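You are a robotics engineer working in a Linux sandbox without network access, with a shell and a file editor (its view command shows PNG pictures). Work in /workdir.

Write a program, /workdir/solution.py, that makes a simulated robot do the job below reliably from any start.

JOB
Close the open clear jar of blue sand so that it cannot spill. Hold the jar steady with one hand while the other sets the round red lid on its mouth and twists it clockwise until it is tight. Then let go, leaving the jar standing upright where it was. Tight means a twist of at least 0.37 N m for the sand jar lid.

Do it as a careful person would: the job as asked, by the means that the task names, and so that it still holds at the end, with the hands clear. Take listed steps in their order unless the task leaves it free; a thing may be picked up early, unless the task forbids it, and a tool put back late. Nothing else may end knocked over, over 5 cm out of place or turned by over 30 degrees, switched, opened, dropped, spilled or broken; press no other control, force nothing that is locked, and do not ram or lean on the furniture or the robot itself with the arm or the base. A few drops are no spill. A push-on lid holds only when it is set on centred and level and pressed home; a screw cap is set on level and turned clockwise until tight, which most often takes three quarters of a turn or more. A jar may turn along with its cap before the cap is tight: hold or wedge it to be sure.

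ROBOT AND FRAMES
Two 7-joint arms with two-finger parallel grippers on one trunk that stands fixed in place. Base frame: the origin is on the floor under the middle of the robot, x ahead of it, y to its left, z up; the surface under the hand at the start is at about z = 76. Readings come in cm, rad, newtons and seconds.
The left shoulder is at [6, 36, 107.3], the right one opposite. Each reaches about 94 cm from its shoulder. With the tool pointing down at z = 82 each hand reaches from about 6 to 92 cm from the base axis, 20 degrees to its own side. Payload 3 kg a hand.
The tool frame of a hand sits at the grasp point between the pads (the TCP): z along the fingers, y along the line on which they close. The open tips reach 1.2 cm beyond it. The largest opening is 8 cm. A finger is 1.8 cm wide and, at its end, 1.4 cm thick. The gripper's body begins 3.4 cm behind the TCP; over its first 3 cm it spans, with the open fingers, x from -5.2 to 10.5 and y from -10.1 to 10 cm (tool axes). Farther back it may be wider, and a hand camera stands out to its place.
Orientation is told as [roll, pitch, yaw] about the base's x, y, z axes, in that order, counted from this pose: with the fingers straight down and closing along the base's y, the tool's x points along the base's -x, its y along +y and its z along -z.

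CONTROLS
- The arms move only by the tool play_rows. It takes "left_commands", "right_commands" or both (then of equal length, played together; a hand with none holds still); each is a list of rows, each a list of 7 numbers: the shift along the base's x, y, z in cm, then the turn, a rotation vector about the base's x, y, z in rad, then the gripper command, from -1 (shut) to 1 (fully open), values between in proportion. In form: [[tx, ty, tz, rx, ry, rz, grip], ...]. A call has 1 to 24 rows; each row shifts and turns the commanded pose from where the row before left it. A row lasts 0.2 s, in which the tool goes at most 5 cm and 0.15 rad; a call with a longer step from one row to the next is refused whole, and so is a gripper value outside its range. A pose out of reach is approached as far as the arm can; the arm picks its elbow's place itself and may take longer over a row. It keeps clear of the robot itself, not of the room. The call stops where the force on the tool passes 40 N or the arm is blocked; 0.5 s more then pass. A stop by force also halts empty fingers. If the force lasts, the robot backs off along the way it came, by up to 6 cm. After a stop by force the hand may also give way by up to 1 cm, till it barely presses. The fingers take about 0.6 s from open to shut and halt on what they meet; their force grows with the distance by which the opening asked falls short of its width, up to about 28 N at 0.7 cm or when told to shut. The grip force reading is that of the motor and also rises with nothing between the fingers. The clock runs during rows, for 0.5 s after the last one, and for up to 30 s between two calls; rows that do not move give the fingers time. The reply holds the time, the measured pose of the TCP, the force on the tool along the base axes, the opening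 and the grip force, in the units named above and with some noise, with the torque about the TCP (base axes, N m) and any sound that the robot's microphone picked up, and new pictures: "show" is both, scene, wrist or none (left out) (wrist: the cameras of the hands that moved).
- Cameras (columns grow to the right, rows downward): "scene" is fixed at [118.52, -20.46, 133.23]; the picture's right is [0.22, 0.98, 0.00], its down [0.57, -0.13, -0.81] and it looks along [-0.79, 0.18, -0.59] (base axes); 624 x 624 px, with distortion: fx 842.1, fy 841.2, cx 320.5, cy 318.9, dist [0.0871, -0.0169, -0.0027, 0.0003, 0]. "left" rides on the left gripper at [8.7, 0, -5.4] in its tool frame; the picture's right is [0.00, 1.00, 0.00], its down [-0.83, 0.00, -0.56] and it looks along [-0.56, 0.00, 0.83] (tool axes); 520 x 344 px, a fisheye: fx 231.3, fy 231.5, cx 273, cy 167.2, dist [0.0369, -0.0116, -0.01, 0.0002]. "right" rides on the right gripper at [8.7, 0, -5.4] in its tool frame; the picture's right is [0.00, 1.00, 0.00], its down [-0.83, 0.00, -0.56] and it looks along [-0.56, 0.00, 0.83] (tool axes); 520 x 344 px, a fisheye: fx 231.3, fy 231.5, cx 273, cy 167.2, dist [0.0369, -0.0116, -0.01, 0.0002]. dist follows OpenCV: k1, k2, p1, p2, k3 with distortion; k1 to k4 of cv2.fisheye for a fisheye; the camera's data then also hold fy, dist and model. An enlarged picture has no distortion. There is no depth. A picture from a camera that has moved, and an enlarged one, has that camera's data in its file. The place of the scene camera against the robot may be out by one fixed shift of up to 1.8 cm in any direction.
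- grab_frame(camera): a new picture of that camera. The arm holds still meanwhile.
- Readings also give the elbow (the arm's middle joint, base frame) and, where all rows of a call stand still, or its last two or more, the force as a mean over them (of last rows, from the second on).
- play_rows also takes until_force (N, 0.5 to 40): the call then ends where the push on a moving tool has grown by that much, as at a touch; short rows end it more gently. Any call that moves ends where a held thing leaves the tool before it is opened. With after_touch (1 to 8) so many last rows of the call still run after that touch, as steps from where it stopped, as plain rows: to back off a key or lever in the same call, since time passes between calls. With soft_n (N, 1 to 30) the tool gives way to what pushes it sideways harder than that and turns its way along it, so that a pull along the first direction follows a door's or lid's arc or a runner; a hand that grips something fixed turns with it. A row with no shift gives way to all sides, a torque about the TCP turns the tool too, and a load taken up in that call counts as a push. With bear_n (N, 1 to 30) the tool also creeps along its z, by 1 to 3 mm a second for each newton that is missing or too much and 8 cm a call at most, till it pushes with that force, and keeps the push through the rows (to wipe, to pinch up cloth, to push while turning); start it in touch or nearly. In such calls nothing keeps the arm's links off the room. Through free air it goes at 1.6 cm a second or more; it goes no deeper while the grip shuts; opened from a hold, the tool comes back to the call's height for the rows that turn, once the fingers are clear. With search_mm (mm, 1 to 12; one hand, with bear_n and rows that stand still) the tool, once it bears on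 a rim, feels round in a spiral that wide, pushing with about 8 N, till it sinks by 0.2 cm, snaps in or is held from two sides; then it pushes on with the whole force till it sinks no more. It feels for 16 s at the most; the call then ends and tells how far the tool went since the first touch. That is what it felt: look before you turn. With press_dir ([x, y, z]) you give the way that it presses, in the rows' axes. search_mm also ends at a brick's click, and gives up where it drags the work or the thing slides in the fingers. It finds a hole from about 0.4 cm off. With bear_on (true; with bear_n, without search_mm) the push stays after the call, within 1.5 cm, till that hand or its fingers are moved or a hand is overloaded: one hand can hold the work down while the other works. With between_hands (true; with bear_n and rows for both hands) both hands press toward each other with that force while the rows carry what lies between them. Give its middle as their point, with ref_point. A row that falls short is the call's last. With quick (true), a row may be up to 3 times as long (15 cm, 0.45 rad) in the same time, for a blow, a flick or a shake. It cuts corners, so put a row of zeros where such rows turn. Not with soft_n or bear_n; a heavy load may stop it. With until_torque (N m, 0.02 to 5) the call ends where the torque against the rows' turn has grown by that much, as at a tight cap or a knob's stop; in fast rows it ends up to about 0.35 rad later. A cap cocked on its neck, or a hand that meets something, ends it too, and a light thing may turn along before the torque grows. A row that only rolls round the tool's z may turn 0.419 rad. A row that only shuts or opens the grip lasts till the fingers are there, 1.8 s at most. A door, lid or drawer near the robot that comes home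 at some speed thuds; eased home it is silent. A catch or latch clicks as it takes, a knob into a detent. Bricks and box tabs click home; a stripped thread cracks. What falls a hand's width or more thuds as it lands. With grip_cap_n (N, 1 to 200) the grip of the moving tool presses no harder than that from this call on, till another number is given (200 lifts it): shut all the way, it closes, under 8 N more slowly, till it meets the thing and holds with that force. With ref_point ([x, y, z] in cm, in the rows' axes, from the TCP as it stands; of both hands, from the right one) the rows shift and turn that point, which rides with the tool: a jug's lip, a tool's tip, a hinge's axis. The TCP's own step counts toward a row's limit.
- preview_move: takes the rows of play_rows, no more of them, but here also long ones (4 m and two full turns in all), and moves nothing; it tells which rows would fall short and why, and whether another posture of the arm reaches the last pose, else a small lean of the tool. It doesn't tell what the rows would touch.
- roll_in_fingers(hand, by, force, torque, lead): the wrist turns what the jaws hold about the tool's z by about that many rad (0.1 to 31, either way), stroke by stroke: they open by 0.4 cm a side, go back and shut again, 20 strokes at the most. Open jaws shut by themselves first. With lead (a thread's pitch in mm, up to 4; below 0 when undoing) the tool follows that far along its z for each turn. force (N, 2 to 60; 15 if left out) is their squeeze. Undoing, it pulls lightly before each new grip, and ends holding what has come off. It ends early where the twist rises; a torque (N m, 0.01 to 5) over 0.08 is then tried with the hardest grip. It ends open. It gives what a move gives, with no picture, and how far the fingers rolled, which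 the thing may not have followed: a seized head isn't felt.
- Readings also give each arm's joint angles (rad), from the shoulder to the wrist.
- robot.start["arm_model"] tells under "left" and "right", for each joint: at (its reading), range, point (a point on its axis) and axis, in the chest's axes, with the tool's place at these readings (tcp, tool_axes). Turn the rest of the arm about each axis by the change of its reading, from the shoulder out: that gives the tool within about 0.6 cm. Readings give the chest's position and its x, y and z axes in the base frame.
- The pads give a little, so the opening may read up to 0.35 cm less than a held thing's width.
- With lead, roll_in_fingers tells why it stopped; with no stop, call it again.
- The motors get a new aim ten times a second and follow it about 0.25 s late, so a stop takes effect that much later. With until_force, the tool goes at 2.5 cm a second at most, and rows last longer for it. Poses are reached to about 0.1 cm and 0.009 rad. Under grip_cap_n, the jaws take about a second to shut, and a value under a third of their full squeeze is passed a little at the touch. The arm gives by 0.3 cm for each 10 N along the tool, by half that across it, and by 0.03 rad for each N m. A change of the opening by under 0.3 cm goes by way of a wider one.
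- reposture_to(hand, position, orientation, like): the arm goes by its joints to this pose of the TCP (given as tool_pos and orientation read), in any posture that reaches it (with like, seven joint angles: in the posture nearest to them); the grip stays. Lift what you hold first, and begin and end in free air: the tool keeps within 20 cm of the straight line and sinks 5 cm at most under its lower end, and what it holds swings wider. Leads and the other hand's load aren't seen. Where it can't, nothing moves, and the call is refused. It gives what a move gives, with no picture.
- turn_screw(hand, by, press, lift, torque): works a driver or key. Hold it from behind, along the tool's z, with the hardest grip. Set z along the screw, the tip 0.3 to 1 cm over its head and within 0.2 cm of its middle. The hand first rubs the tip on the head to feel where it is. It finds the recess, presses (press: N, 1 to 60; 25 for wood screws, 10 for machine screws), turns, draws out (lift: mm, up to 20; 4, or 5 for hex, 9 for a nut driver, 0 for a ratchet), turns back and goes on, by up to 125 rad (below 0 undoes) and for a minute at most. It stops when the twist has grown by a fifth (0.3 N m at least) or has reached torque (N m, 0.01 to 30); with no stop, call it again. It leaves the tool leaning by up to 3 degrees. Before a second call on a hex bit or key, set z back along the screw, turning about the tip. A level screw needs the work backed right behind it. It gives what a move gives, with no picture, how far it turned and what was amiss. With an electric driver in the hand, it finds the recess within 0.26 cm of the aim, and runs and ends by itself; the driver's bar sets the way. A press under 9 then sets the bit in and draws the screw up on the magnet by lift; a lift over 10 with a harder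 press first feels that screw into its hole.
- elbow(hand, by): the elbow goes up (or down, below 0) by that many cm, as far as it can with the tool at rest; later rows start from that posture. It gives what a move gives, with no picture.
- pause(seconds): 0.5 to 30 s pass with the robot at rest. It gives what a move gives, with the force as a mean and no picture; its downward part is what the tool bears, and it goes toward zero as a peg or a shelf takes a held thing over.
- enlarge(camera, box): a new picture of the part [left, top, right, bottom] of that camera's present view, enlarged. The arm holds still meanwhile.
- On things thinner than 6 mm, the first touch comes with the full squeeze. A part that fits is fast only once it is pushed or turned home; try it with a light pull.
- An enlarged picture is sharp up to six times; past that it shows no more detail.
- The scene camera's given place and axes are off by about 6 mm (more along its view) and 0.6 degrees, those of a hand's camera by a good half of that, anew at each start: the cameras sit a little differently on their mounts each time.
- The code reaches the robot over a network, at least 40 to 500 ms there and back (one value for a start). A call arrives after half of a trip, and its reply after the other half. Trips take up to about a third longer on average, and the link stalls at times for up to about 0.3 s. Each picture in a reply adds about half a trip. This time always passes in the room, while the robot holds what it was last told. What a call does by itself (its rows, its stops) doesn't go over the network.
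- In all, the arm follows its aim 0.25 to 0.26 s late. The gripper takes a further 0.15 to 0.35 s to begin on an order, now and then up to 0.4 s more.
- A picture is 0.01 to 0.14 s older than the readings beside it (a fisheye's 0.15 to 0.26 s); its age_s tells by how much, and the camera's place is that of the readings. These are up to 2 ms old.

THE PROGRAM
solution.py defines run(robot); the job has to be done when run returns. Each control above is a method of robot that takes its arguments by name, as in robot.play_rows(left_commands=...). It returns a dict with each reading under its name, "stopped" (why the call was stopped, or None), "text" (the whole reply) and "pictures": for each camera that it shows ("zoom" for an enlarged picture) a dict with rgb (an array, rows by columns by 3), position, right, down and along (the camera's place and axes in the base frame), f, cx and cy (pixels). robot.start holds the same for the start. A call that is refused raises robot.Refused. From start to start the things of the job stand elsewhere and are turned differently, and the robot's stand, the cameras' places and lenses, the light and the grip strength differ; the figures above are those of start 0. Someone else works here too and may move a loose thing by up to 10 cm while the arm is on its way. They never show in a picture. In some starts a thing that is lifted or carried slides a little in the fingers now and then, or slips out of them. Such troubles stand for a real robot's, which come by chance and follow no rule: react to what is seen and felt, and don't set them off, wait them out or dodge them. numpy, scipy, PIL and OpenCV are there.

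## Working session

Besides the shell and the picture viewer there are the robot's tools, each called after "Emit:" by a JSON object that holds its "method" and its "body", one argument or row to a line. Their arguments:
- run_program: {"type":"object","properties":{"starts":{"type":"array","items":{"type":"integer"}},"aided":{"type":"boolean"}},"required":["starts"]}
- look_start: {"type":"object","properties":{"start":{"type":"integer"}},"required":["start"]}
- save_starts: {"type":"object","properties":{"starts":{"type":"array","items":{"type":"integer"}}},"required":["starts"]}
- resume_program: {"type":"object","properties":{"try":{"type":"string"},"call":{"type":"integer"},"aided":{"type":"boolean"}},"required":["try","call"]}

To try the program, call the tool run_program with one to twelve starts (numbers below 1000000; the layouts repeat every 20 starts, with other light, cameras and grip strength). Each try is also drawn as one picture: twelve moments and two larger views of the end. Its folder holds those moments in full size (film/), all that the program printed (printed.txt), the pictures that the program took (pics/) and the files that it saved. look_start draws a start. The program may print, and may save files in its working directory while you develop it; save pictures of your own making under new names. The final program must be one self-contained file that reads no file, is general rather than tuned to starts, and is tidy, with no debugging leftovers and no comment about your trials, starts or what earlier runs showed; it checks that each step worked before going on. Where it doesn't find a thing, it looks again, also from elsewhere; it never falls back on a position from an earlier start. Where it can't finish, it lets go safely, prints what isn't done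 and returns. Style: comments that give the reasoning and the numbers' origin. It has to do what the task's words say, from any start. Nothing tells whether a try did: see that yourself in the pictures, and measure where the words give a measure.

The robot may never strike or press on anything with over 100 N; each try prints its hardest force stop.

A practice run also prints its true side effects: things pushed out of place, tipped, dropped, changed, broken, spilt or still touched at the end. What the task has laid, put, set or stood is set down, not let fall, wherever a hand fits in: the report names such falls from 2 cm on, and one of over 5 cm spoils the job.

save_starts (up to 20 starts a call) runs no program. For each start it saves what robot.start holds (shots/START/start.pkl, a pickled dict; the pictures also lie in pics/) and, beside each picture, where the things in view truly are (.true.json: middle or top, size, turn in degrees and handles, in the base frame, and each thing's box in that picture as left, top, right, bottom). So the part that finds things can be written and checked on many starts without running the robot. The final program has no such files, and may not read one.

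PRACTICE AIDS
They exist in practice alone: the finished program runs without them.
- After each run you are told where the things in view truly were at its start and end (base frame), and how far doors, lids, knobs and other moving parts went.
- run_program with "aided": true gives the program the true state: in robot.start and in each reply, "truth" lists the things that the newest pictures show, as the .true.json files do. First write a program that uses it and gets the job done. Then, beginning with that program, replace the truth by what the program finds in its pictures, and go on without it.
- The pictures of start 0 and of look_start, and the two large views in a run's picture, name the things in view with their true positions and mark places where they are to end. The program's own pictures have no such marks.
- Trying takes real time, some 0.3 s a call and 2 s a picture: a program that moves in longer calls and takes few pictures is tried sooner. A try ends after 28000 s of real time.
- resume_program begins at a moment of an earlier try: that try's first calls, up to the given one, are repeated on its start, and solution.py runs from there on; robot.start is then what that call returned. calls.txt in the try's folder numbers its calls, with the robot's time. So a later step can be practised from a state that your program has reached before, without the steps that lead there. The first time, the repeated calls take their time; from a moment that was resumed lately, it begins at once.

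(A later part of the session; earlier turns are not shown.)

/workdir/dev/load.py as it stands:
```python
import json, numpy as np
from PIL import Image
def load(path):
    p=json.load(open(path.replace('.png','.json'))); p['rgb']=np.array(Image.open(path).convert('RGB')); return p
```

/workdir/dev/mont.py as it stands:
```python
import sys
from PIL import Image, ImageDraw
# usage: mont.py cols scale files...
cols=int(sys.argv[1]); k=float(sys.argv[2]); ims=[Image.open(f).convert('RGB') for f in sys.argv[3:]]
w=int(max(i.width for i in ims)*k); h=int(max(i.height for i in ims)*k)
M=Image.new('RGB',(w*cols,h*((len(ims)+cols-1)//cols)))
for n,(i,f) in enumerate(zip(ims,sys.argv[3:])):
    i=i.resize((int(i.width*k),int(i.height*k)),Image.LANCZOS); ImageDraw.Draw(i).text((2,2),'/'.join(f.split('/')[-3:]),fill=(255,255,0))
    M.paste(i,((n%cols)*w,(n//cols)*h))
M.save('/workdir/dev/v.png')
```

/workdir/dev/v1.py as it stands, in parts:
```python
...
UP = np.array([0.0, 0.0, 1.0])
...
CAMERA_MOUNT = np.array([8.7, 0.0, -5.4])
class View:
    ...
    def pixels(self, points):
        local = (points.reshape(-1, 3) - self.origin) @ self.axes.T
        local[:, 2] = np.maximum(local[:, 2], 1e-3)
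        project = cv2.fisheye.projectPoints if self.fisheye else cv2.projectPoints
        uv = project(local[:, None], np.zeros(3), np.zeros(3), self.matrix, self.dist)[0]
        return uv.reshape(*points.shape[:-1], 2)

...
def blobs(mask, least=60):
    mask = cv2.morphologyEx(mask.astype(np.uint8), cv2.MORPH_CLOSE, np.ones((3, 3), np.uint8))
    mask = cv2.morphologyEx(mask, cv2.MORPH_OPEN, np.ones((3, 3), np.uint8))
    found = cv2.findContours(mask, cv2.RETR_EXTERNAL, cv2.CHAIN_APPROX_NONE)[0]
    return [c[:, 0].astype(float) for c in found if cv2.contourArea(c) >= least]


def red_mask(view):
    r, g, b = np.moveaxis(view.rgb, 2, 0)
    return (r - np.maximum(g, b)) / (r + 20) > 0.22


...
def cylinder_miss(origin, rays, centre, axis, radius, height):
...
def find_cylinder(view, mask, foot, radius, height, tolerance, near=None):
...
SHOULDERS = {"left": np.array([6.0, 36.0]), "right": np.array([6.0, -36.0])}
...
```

```bash
cd /workdir && python3 dev/mont.py 3 1.2 runs/011_start0/pics/0{02,05,11,13,16,19}_left.png runs/011_start0/pics/02{2,4}_right.png; cat runs/011_start0/pics/011_left.json; cat runs/011_start0/calls.txt | cut -c1-150 | head -30
```

```text
{"position": [61.83, 8.39, 82.81], "right": [0.3704, 0.9289, 0.003], "down": [0.768, -0.308, 0.5616], "along": [0.5226, -0.2057, -0.8274], "f": 231.3, "cx": 273.0, "cy": 167.2, "fy": 231.5, "dist": [0.0369, -0.0116, -0.01, 0.0002], "model": "fisheye", "age_s": 0.192}1 3.2 s play_rows
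2 4.2 s play_rows
3 6.4 s play_rows
4 7.5 s play_rows
5 8.4 s play_rows
6 11.3 s play_rows
7 12.1 s play_rows
8 13.9 s play_rows
9 14.9 s play_rows
10 16.5 s play_rows
11 17.5 s play_rows
12 20.1 s play_rows
13 21.1 s play_rows
14 23.3 s play_rows
15 24.3 s play_rows
16 28.7 s play_rows
17 29.7 s play_rows
18 32.2 s play_rows
19 33.2 s play_rows
```

View /workdir/dev/v.png

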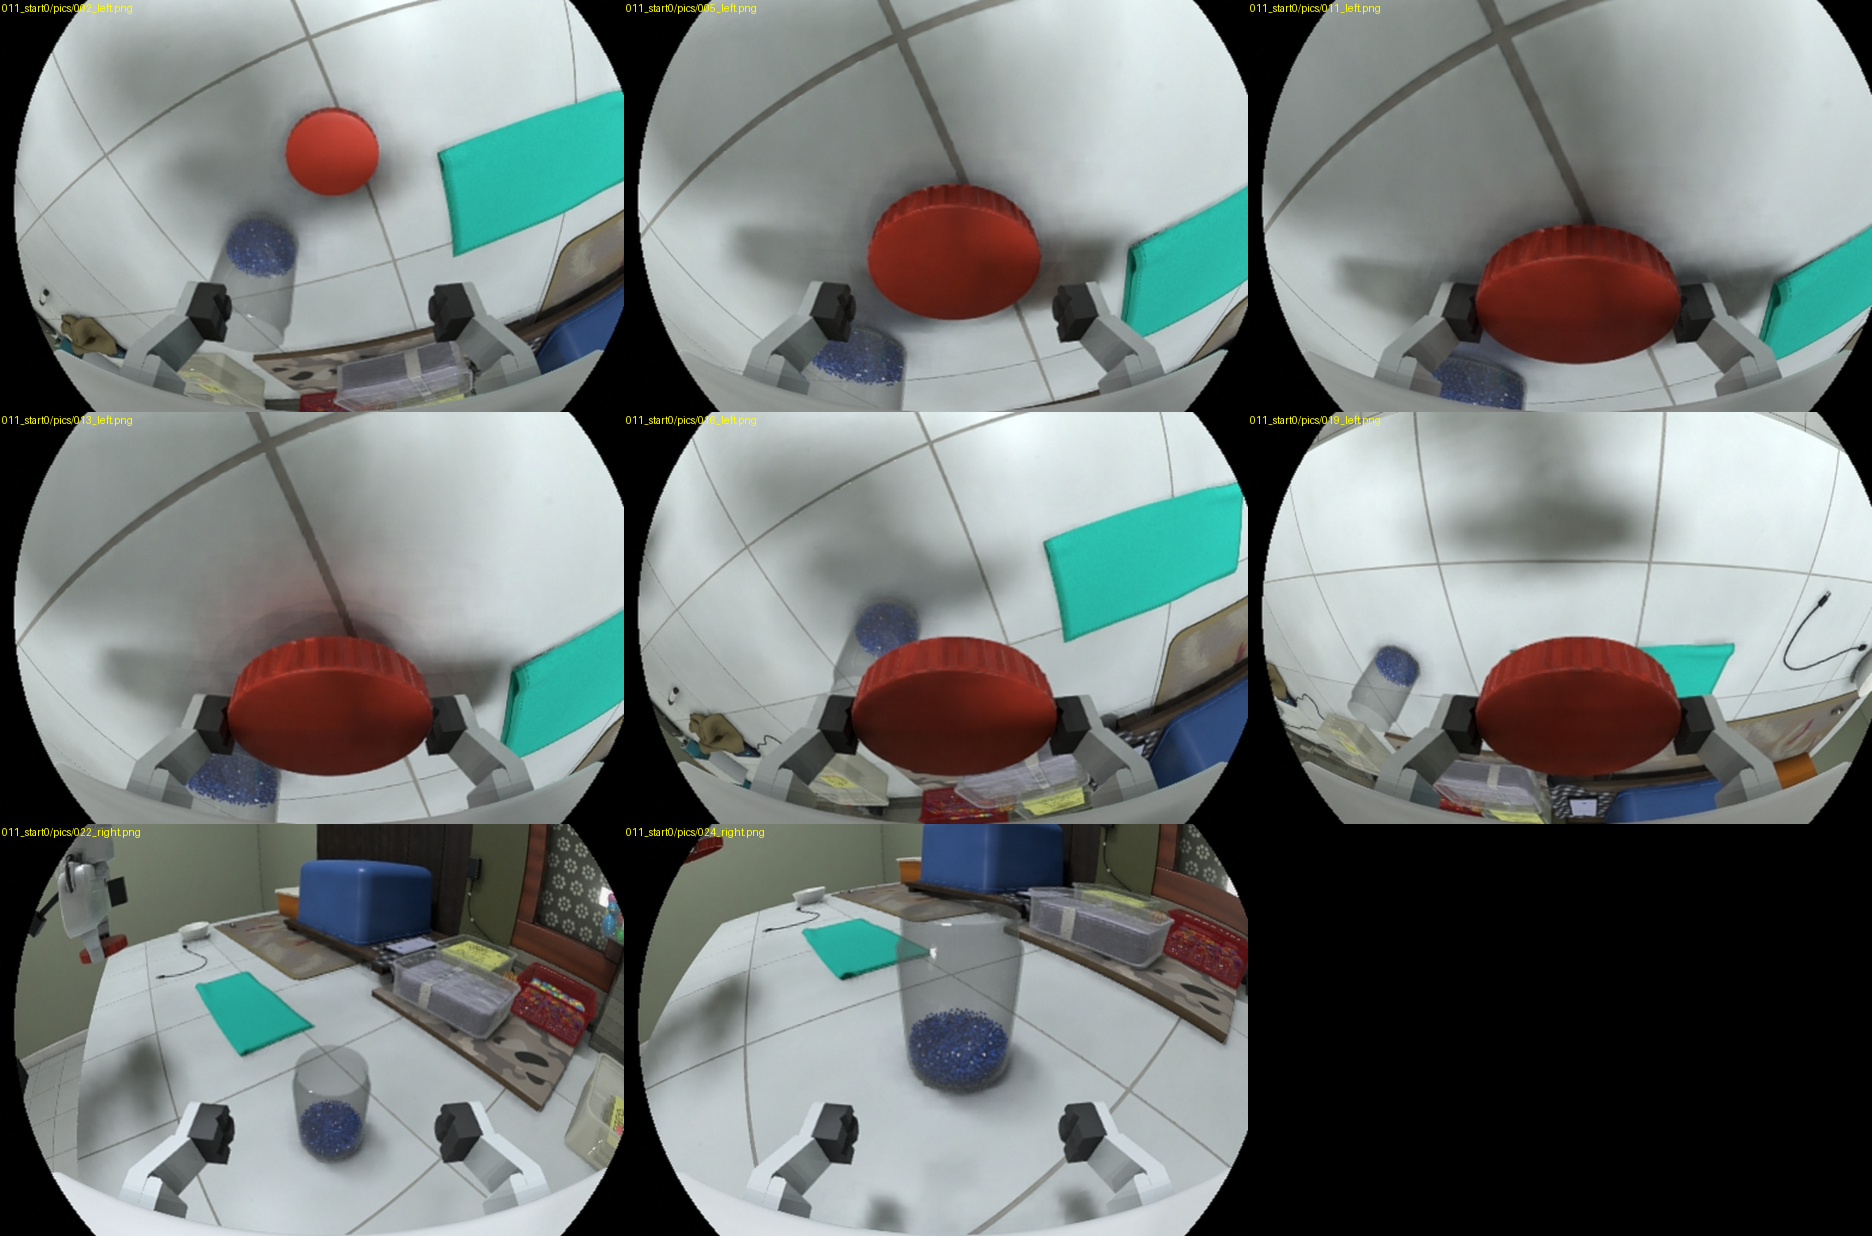

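```bash
cd /workdir && cat > dev/t4.py <<'EOF'
import sys; sys.path.insert(0,'dev')
from v1 import *
from load import load
np.set_printoptions(precision=2,suppress=True,linewidth=200)
def redness(view):
    r,g,b=np.moveaxis(view.rgb,2,0); return r-(g+b)/2
def sharpen(feature, outline):
    tang=np.roll(outline,-4,0)-np.roll(outline,4,0); tang/=np.maximum(np.linalg.norm(tang,axis=1,keepdims=True),1e-9)
    n=np.c_[-tang[:,1],tang[:,0]]
    s=np.arange(-7,4.01,0.25)
    if np.mean(np.sum(n*(outline-outline.mean(0)),1))<0: n=-n
    P=outline[:,None]+s[None,:,None]*n[:,None]
    v=map_coordinates(feature,[P[...,1],P[...,0]],order=1,mode='nearest')
    d=np.maximum(v[:,:-4]-v[:,4:],0); sm=s[2:-2]
    w=np.maximum(d-0.6*d.max(1,keepdims=True),0)+1e-9
    off=(w*sm).sum(1)/w.sum(1)
    return outline+off[:,None]*n, off
mount=np.array([8.85,-0.1,-5.23])
T={'002':[70,5,76.71],'005':[70,5,76.71],'011':[70,5.1,76.71],'013':[70,5.1,78.3],'016':[70.1,5.2,95.3],'019':[58.4,22,96.2]}
M=np.array([[0,1,0],[-0.83,0,-0.56],[-0.56,0,0.83]]); M=M/np.linalg.norm(M,axis=1,keepdims=True)
for k,c in T.items():
    p=load(f'runs/011_start0/pics/{k}_left.png'); v=View(p)
    R=(np.linalg.inv(M)@v.axes).T
    tcp=v.origin-R@CAMERA_MOUNT
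    v.origin=tcp+R@mount
    c=np.array(c,float)
    o=min(blobs(red_mask(v)),key=lambda o:np.linalg.norm(o.mean(0)-v.pixels(c[None])[0]))
    o2,off=sharpen(redness(v),o)
    rays=v.rays(o2)
    print(k,'off',np.percentile(off,[10,50,90]),'true inhand',R.T@(c-tcp))
    f=least_squares(lambda q:cylinder_miss(v.origin,rays,np.r_[c[:2]+q[:2],c[2]],UP,q[2],q[3]),[0,0,3.7,1.4],loss='cauchy',f_scale=0.05)
    print('   xy,R,H',f.x, R.T@np.r_[f.x[:2],0],np.percentile(np.abs(f.fun),[50,90]))
    f=least_squares(lambda q:cylinder_miss(v.origin,rays,c+q[:3],UP,3.72,1.42),[0,0,0],loss='cauchy',f_scale=0.05)
    print('   xyz',R.T@f.x,np.percentile(np.abs(f.fun),[50,90]))
    f=least_squares(lambda q:cylinder_miss(v.origin,rays,c+q[:3],Rotation.from_rotvec(R@[q[3],q[4],0]).apply(UP),3.72,1.42),[0,0,0,0,0],loss='cauchy',f_scale=0.05)
    print('   xyz tilt',R.T@f.x[:3],np.degrees(f.x[3:]),np.percentile(np.abs(f.fun),[50,90]))
EOF
python3 dev/t4.py
```

```text
002 off [-0.83 -0.39  0.02] true inhand [-0.59  0.16 15.15]
   xy,R,H [-0.14  0.13  3.69  0.81] [ 0.18  0.07 -0.  ] [0.01 0.05]
   xyz [-0.02  0.08  0.63] [0.02 0.08]
   xyz tilt [-0.01  0.08  0.5 ] [0.08 3.16] [0.02 0.06]
005 off [-0.7  -0.18  0.42] true inhand [-0.25 -0.08  3.19]
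   xy,R,H [-0.04  0.07  3.71  1.21] [ 0.07  0.05 -0.  ] [0.01 0.02]
   xyz [-0.09  0.06  0.2 ] [0.02 0.05]
   xyz tilt [-0.04  0.05  0.12] [-0.05  1.18] [0.01 0.03]
011 off [-1.24 -0.07  0.69] true inhand [-0.09 -0.05  0.72]
   xy,R,H [ 0.11 -0.02  3.77  1.21] [-0.11  0.02  0.  ] [0.01 0.03]
   xyz [-0.2   0.02  0.11] [0.03 0.09]
   xyz tilt [-0.11  0.03  0.02] [0.14 1.19] [0.01 0.05]
013 off [-3.65 -0.47  0.92] true inhand [-0.09 -0.05  0.73]
   xy,R,H [ 0.12 -0.02  3.78  1.2 ] [-0.12  0.02  0.  ] [0.02 0.06]
   xyz [-0.17  0.03  0.1 ] [0.04 0.11]
   xyz tilt [-0.09  0.03  0.01] [0.21 1.29] [0.02 0.08]
016 off [-1.15  0.25  0.73] true inhand [-0.13 -0.08  0.67]
   xy,R,H [0.01 0.06 3.72 1.21] [0.01 0.06 0.  ] [0.01 0.04]
   xyz [-0.18  0.08  0.17] [0.03 0.09]
   xyz tilt [-0.11  0.06  0.11] [-0.16  0.82] [0.02 0.07]
019 off [-1.14  0.21  1.11] true inhand [-0.17 -0.09  0.73]
   xy,R,H [0.07 0.08 3.77 1.26] [-0.07  0.08  0.  ] [0.01 0.06]
   xyz [-0.12  0.07  0.07] [0.02 0.09]
   xyz tilt [-0.09  0.09  0.05] [0.33 0.28] [0.02 0.08]
```

```bash
cd /workdir && cat > dev/t5.py <<'EOF'
import sys; sys.path.insert(0,'dev')
from v1 import *
from load import load
np.set_printoptions(precision=2,suppress=True,linewidth=200)
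M=np.array([[0,1,0],[-0.83,0,-0.56],[-0.56,0,0.83]]); M=M/np.linalg.norm(M,axis=1,keepdims=True)
for k,mount,mask,c,r,h in (('002_left',[8.85,-0.1,-5.23],red_mask,[70,5,76.71],3.7,1.42),('024_right',[8.55,-0.33,-5.18],blue_mask,[77,-5.4,77.1],3.25,2.2)):
    p=load(f'runs/011_start0/pics/{k}.png'); v=View(p)
    R=(np.linalg.inv(M)@v.axes).T
    v.origin=v.origin+R@(mount-CAMERA_MOUNT)
    c=np.array(c,float)
    o=min(blobs(mask(v)),key=lambda o:np.linalg.norm(o.mean(0)-v.pixels(c[None])[0]))
    rays=v.rays(o[::8])
    print(cylinder_miss(v.origin,rays,c,UP,r,h))
    print(find_cylinder(v,mask(v),76,r,h,0.15 if r>3.5 else 0.4))
    f=least_squares(lambda q:cylinder_miss(v.origin,rays,c+q[:3]*[0,0,1],UP,q[3],q[4]),[0,0,0,r,h],loss='cauchy',f_scale=0.2); print(f.x,f.fun)
import json,glob
for s in range(20):
    T=json.load(open(glob.glob(f'shots/{s}/pics/*scene.true.json')[0])); T=T['things'] if isinstance(T,dict) else T
    T={t['name']:t for t in T}; L=T['sand jar lid']; J=T['jar of blue sand']
    l=np.array(L['centre'][:2]); j=np.array(J['centre'][:2])
    print(s,l,j,L['size'],J['size'],'lid L/R',[round(np.linalg.norm(l-x)) for x in SHOULDERS.values()],'jar',[round(np.linalg.norm(j-x)) for x in SHOULDERS.values()])
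EOF
python3 dev/t5.py
```

```text
[0.2  0.11 0.12 0.13 0.14 0.15 0.08 0.1  0.12 0.14 0.07 0.1  0.13 0.08 0.11 0.06 0.1  0.06 0.1  0.07 0.12 0.09 0.07 0.13 0.11 0.1  0.03 0.03]
(array([69.77,  5.16]), np.float64(0.5625))
[ 0.   -0.   10.63  3.68 23.69] [ 0.08 -0.01 -0.    0.01  0.02  0.04 -0.04 -0.02  0.    0.03 -0.04 -0.01  0.02 -0.03  0.01 -0.04  0.   -0.04  0.01 -0.02  0.03  0.01 -0.01  0.05  0.04  0.03 -0.04 -0.03]
[-0.4  -0.58 -0.58 -0.58 -0.57 -0.73 -0.72 -0.7  -0.68 -0.65 -0.62 -0.43 -0.39 -0.36 -0.32 -0.28 -0.23 -0.34 -0.29 -0.24 -0.19 -0.27 -0.21 -0.15 -0.22 -0.15]
None
[ 0.    0.   -4.03  5.64  6.47] [ 0.18 -0.03 -0.03 -0.03 -0.03 -0.22 -0.22 -0.21 -0.19 -0.18 -0.16  0.06  0.08  0.1   0.12  0.15  0.18  0.01  0.05  0.08  0.12 -0.03  0.01  0.05 -0.09 -0.04]
0 [70.  5.] [77.  -5.4] [7.5, 7.3, 1.4] [7.6, 7.6, 10.8] lid L/R [71, 76] jar [82, 77]
1 [50. 15.] [ 71.4 -15.4] [7.5, 7.3, 1.4] [7.6, 7.6, 10.8] lid L/R [49, 67] jar [83, 69]
2 [70.  0.] [ 77.1 -14.9] [7.5, 7.3, 1.4] [7.6, 7.6, 10.8] lid L/R [73, 73] jar [87, 74]
3 [65.  5.] [ 68.5 -13. ] [7.5, 7.3, 1.4] [7.6, 7.6, 10.8] lid L/R [67, 72] jar [79, 67]
4 [70.  5.] [ 74.1 -23. ] [7.5, 7.3, 1.4] [7.6, 7.6, 10.8] lid L/R [71, 76] jar [90, 69]
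5 [70.  5.] [ 61. -10.] [7.5, 7.3, 1.4] [7.6, 7.6, 10.8] lid L/R [71, 76] jar [72, 61]
6 [65.  5.] [75.7 -7.1] [7.5, 7.3, 1.4] [7.6, 7.6, 10.8] lid L/R [67, 72] jar [82, 75]
7 [65.  0.] [ 72.8 -22.2] [7.5, 7.3, 1.4] [7.6, 7.6, 10.8] lid L/R [69, 69] jar [89, 68]
8 [70.  5.] [82.3  2.8] [7.5, 7.3, 1.4] [7.6, 7.6, 10.8] lid L/R [71, 76] jar [83, 86]
9 [65.  5.] [ 80.6 -25.9] [7.5, 7.3, 1.4] [7.6, 7.6, 10.8] lid L/R [67, 72] jar [97, 75]
10 [70. 10.] [80.2  6.5] [7.5, 7.3, 1.4] [7.6, 7.6, 10.8] lid L/R [69, 79] jar [80, 86]
11 [70.  5.] [ 80.6 -15.6] [7.5, 7.3, 1.4] [7.6, 7.6, 10.8] lid L/R [71, 76] jar [91, 77]
12 [70. 10.] [81.8 10.2] [7.5, 7.3, 1.4] [7.6, 7.6, 10.8] lid L/R [69, 79] jar [80, 89]
13 [70.  5.] [ 70.8 -22.8] [7.5, 7.3, 1.4] [7.6, 7.6, 10.8] lid L/R [71, 76] jar [88, 66]
14 [65.  0.] [76.4 -8.7] [7.5, 7.3, 1.4] [7.6, 7.6, 10.8] lid L/R [69, 69] jar [83, 76]
15 [65. 10.] [56.7 -5. ] [7.5, 7.3, 1.4] [7.6, 7.6, 10.8] lid L/R [64, 75] jar [65, 59]
16 [65.  5.] [ 73.1 -16.8] [7.5, 7.3, 1.4] [7.6, 7.6, 10.8] lid L/R [67, 72] jar [85, 70]
17 [75. 10.] [83.6 -2.5] [7.5, 7.3, 1.4] [7.6, 7.6, 10.8] lid L/R [74, 83] jar [87, 85]
18 [70.  5.] [86.3 -4.2] [7.5, 7.3, 1.4] [7.6, 7.6, 10.8] lid L/R [71, 76] jar [90, 86]
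19 [65.  5.] [ 70.8 -12.5] [7.5, 7.3, 1.4] [7.6, 7.6, 10.8] lid L/R [67, 72] jar [81, 69]
```

```bash
cd /workdir && grep -h -i -E "sank|search|felt|held from" runs/*/printed.txt | cut -c1-420 | head -20; echo; grep -h -o -E "stop[^|]{0,200}" runs/*/printed.txt | cut -c1-200 | sort | uniq -c | sort -rn | head -20; nproc
```

```text
search t=35.6 left p=[60.99, -9.89, 87.45] o=[-0.006, -0.009, 1.367] F=[1.6, 0.3, 0.6] M=[-0.02, 0.02, 0.01] w=7.41 g=38.0 stop=stopped in row 3 (left hand): it sank and bears again, or is held from two sides; the commanded pose is now th
stopped in row 3 (left hand): it sank and bears again, or is held from two sides; the commanded pose is now the measured one ["left joints allow a turn about the tool's z of: [6.109, -0.349]", 'the left tool went since the first touch: [-0.23, -0.31, -0.75]', 'stopped in row 3 (left hand): it sank and bears again, or is held from two sides; the commanded pose is now the measured one']
 t=35.6 right p=[60.67, -10.38, 81.56] o=[-0.26, 1.555, -2.442] F=[0.1, -0.1, 0.9] M=[0.02, -0.01, -0.01] w=7.54 g=38.3 stop=stopped in row 3 (left hand): it sank and bears again, or is held from two sides; the commanded pose is now th

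     52 stop=
     13 stop=None
      2 stop=stopped in row 9 (left hand): the force on the tool changed by as much as was asked; the commanded pose now lies on the row's line, as far along as the tool got
      2 stop=stopped in row 7 (left hand): the force on the tool changed by as much as was asked; the commanded pose now li
      2 stop=stopped in row 6 (left hand): the force on the tool changed by as much as was asked; the commanded pose now li
      2 stop=stopped in row 3 (left hand): it sank and bears again, or is held from two sides; the commanded pose is now th
      2 stop=stopped in row 13 (left hand): the force on the tool changed by as much as was asked; the commanded pose now l
      1 stopped', 'text', 'clock', 'left_tool_pos', 'left_orientation', 'left_contact_force', 'left_moment', 'left_gripper_width', 'left_grasp_force', 'left_joint angles', 'left_elbow', 'right_tool_pos', 'rig
      1 stopped in row 9 (left hand): the force on the tool changed by as much as was asked; the commanded pose now lies on the row's line, as far along as the tool got"]
      1 stopped in row 3 (left hand): the torque grew by the amount asked; the commanded pose is now the measured one']
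      1 stopped in row 3 (left hand): it sank and bears again, or is held from two sides; the commanded pose is now the measured one']
      1 stopped in row 3 (left hand): it sank and bears again, or is held from two sides; the commanded pose is now the measured one ["left joints allow a turn about the tool's z of: [6.109, -0.349]", 'the le
      1 stopped in row 11 (left hand): the force on the tool changed by as much as was asked; the commanded pose now lies on the 
      1 stop=stopped in row 8 (left hand): the force on the tool changed by as much as was asked; the commanded pose now li
      1 stop=stopped in row 3 (left hand): the force on the tool changed by as much as was asked; the commanded pose now li
      1 stop=stopped in row 12 (left hand): the force on the tool changed by as much as was asked; the commanded pose now l
2
```

```bash
cd /workdir && ls runs/010_start5 runs/010_start5/film runs/010_start5/pics | head -70; cat dev/e9.py | tail -60
```

```text
runs/010_start5:
calls.txt
film
film.png
pics
printed.txt
solution.py

runs/010_start5/film:
00_23s.png
01_29s.png
02_29s.png
03_36s.png
04_36s.png
05_39s.png
06_39s.png
07_42s.png
08_43s.png
09_45s.png
10_48s.png
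11_49s.png

runs/010_start5/pics:
023_scene.json
023_scene.png
026_scene.json
026_scene.png
029_scene.json
029_scene.png
032_scene.json
032_scene.png
034_scene.json
034_scene.png
036_scene.json
036_scene.png
038_scene.json
038_scene.png
def run(robot):
    b=B(robot)
    az=np.radians(55); a=np.array([np.cos(az),np.sin(az),0]); l=np.array([-a[1],a[0],0])
    c=np.array([60.98,-9.98,0]); R=down(az+0.4); b.c['left']=(np.array([61,-10,89.]),R)
    p=c+a*0.55+l*0.1
    b.move('left',p+[0,0,88.8],R,step=0.5)
    b.move('left',p+[0,0,87.0],R,step=0.15,until_force=4,tag='  down'); b.tr()
    b.play('left',[[0,0,0,0,0,0,-1]]*3,'search',bear_n=8,search_mm=7); print(b.s['stopped'],b.extra()); b.log('right'); b.tr()
    r=b.s=robot.play_rows(left_commands=[[0,0,0,0,0,0,-1]]*3); print('   mean',r['left_mean force'],r['left_moment'],r['left_tool_pos'],r['right_tool_pos'],r['right_mean force'])
    b.play('left',[[0,0,0,0,0,-0.1,-1]]*8,'turn'); b.tr()
    r=b.s=robot.play_rows(left_commands=[[0,0,0,0,0,0,-1]]*3); print('   mean',r['left_mean force'],r['left_moment'],r['left_tool_pos'],r['right_tool_pos'],r['right_mean force'])
    b.grip('left',1); b.tr()
    b.play('left',[[0,0,0,0,0,0.2,1]]*4,'back'); b.tr()
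    b.grip('left',-1); b.tr()
    b.play('left',[[0,0,0,0,0,-0.1,-1]]*8,'turn'); b.tr()
    r=b.s=robot.play_rows(left_commands=[[0,0,0,0,0,0,-1]]*3); print('   mean',r['left_mean force'],r['left_moment'],r['left_tool_pos'],r['right_tool_pos'],r['right_mean force'])
```

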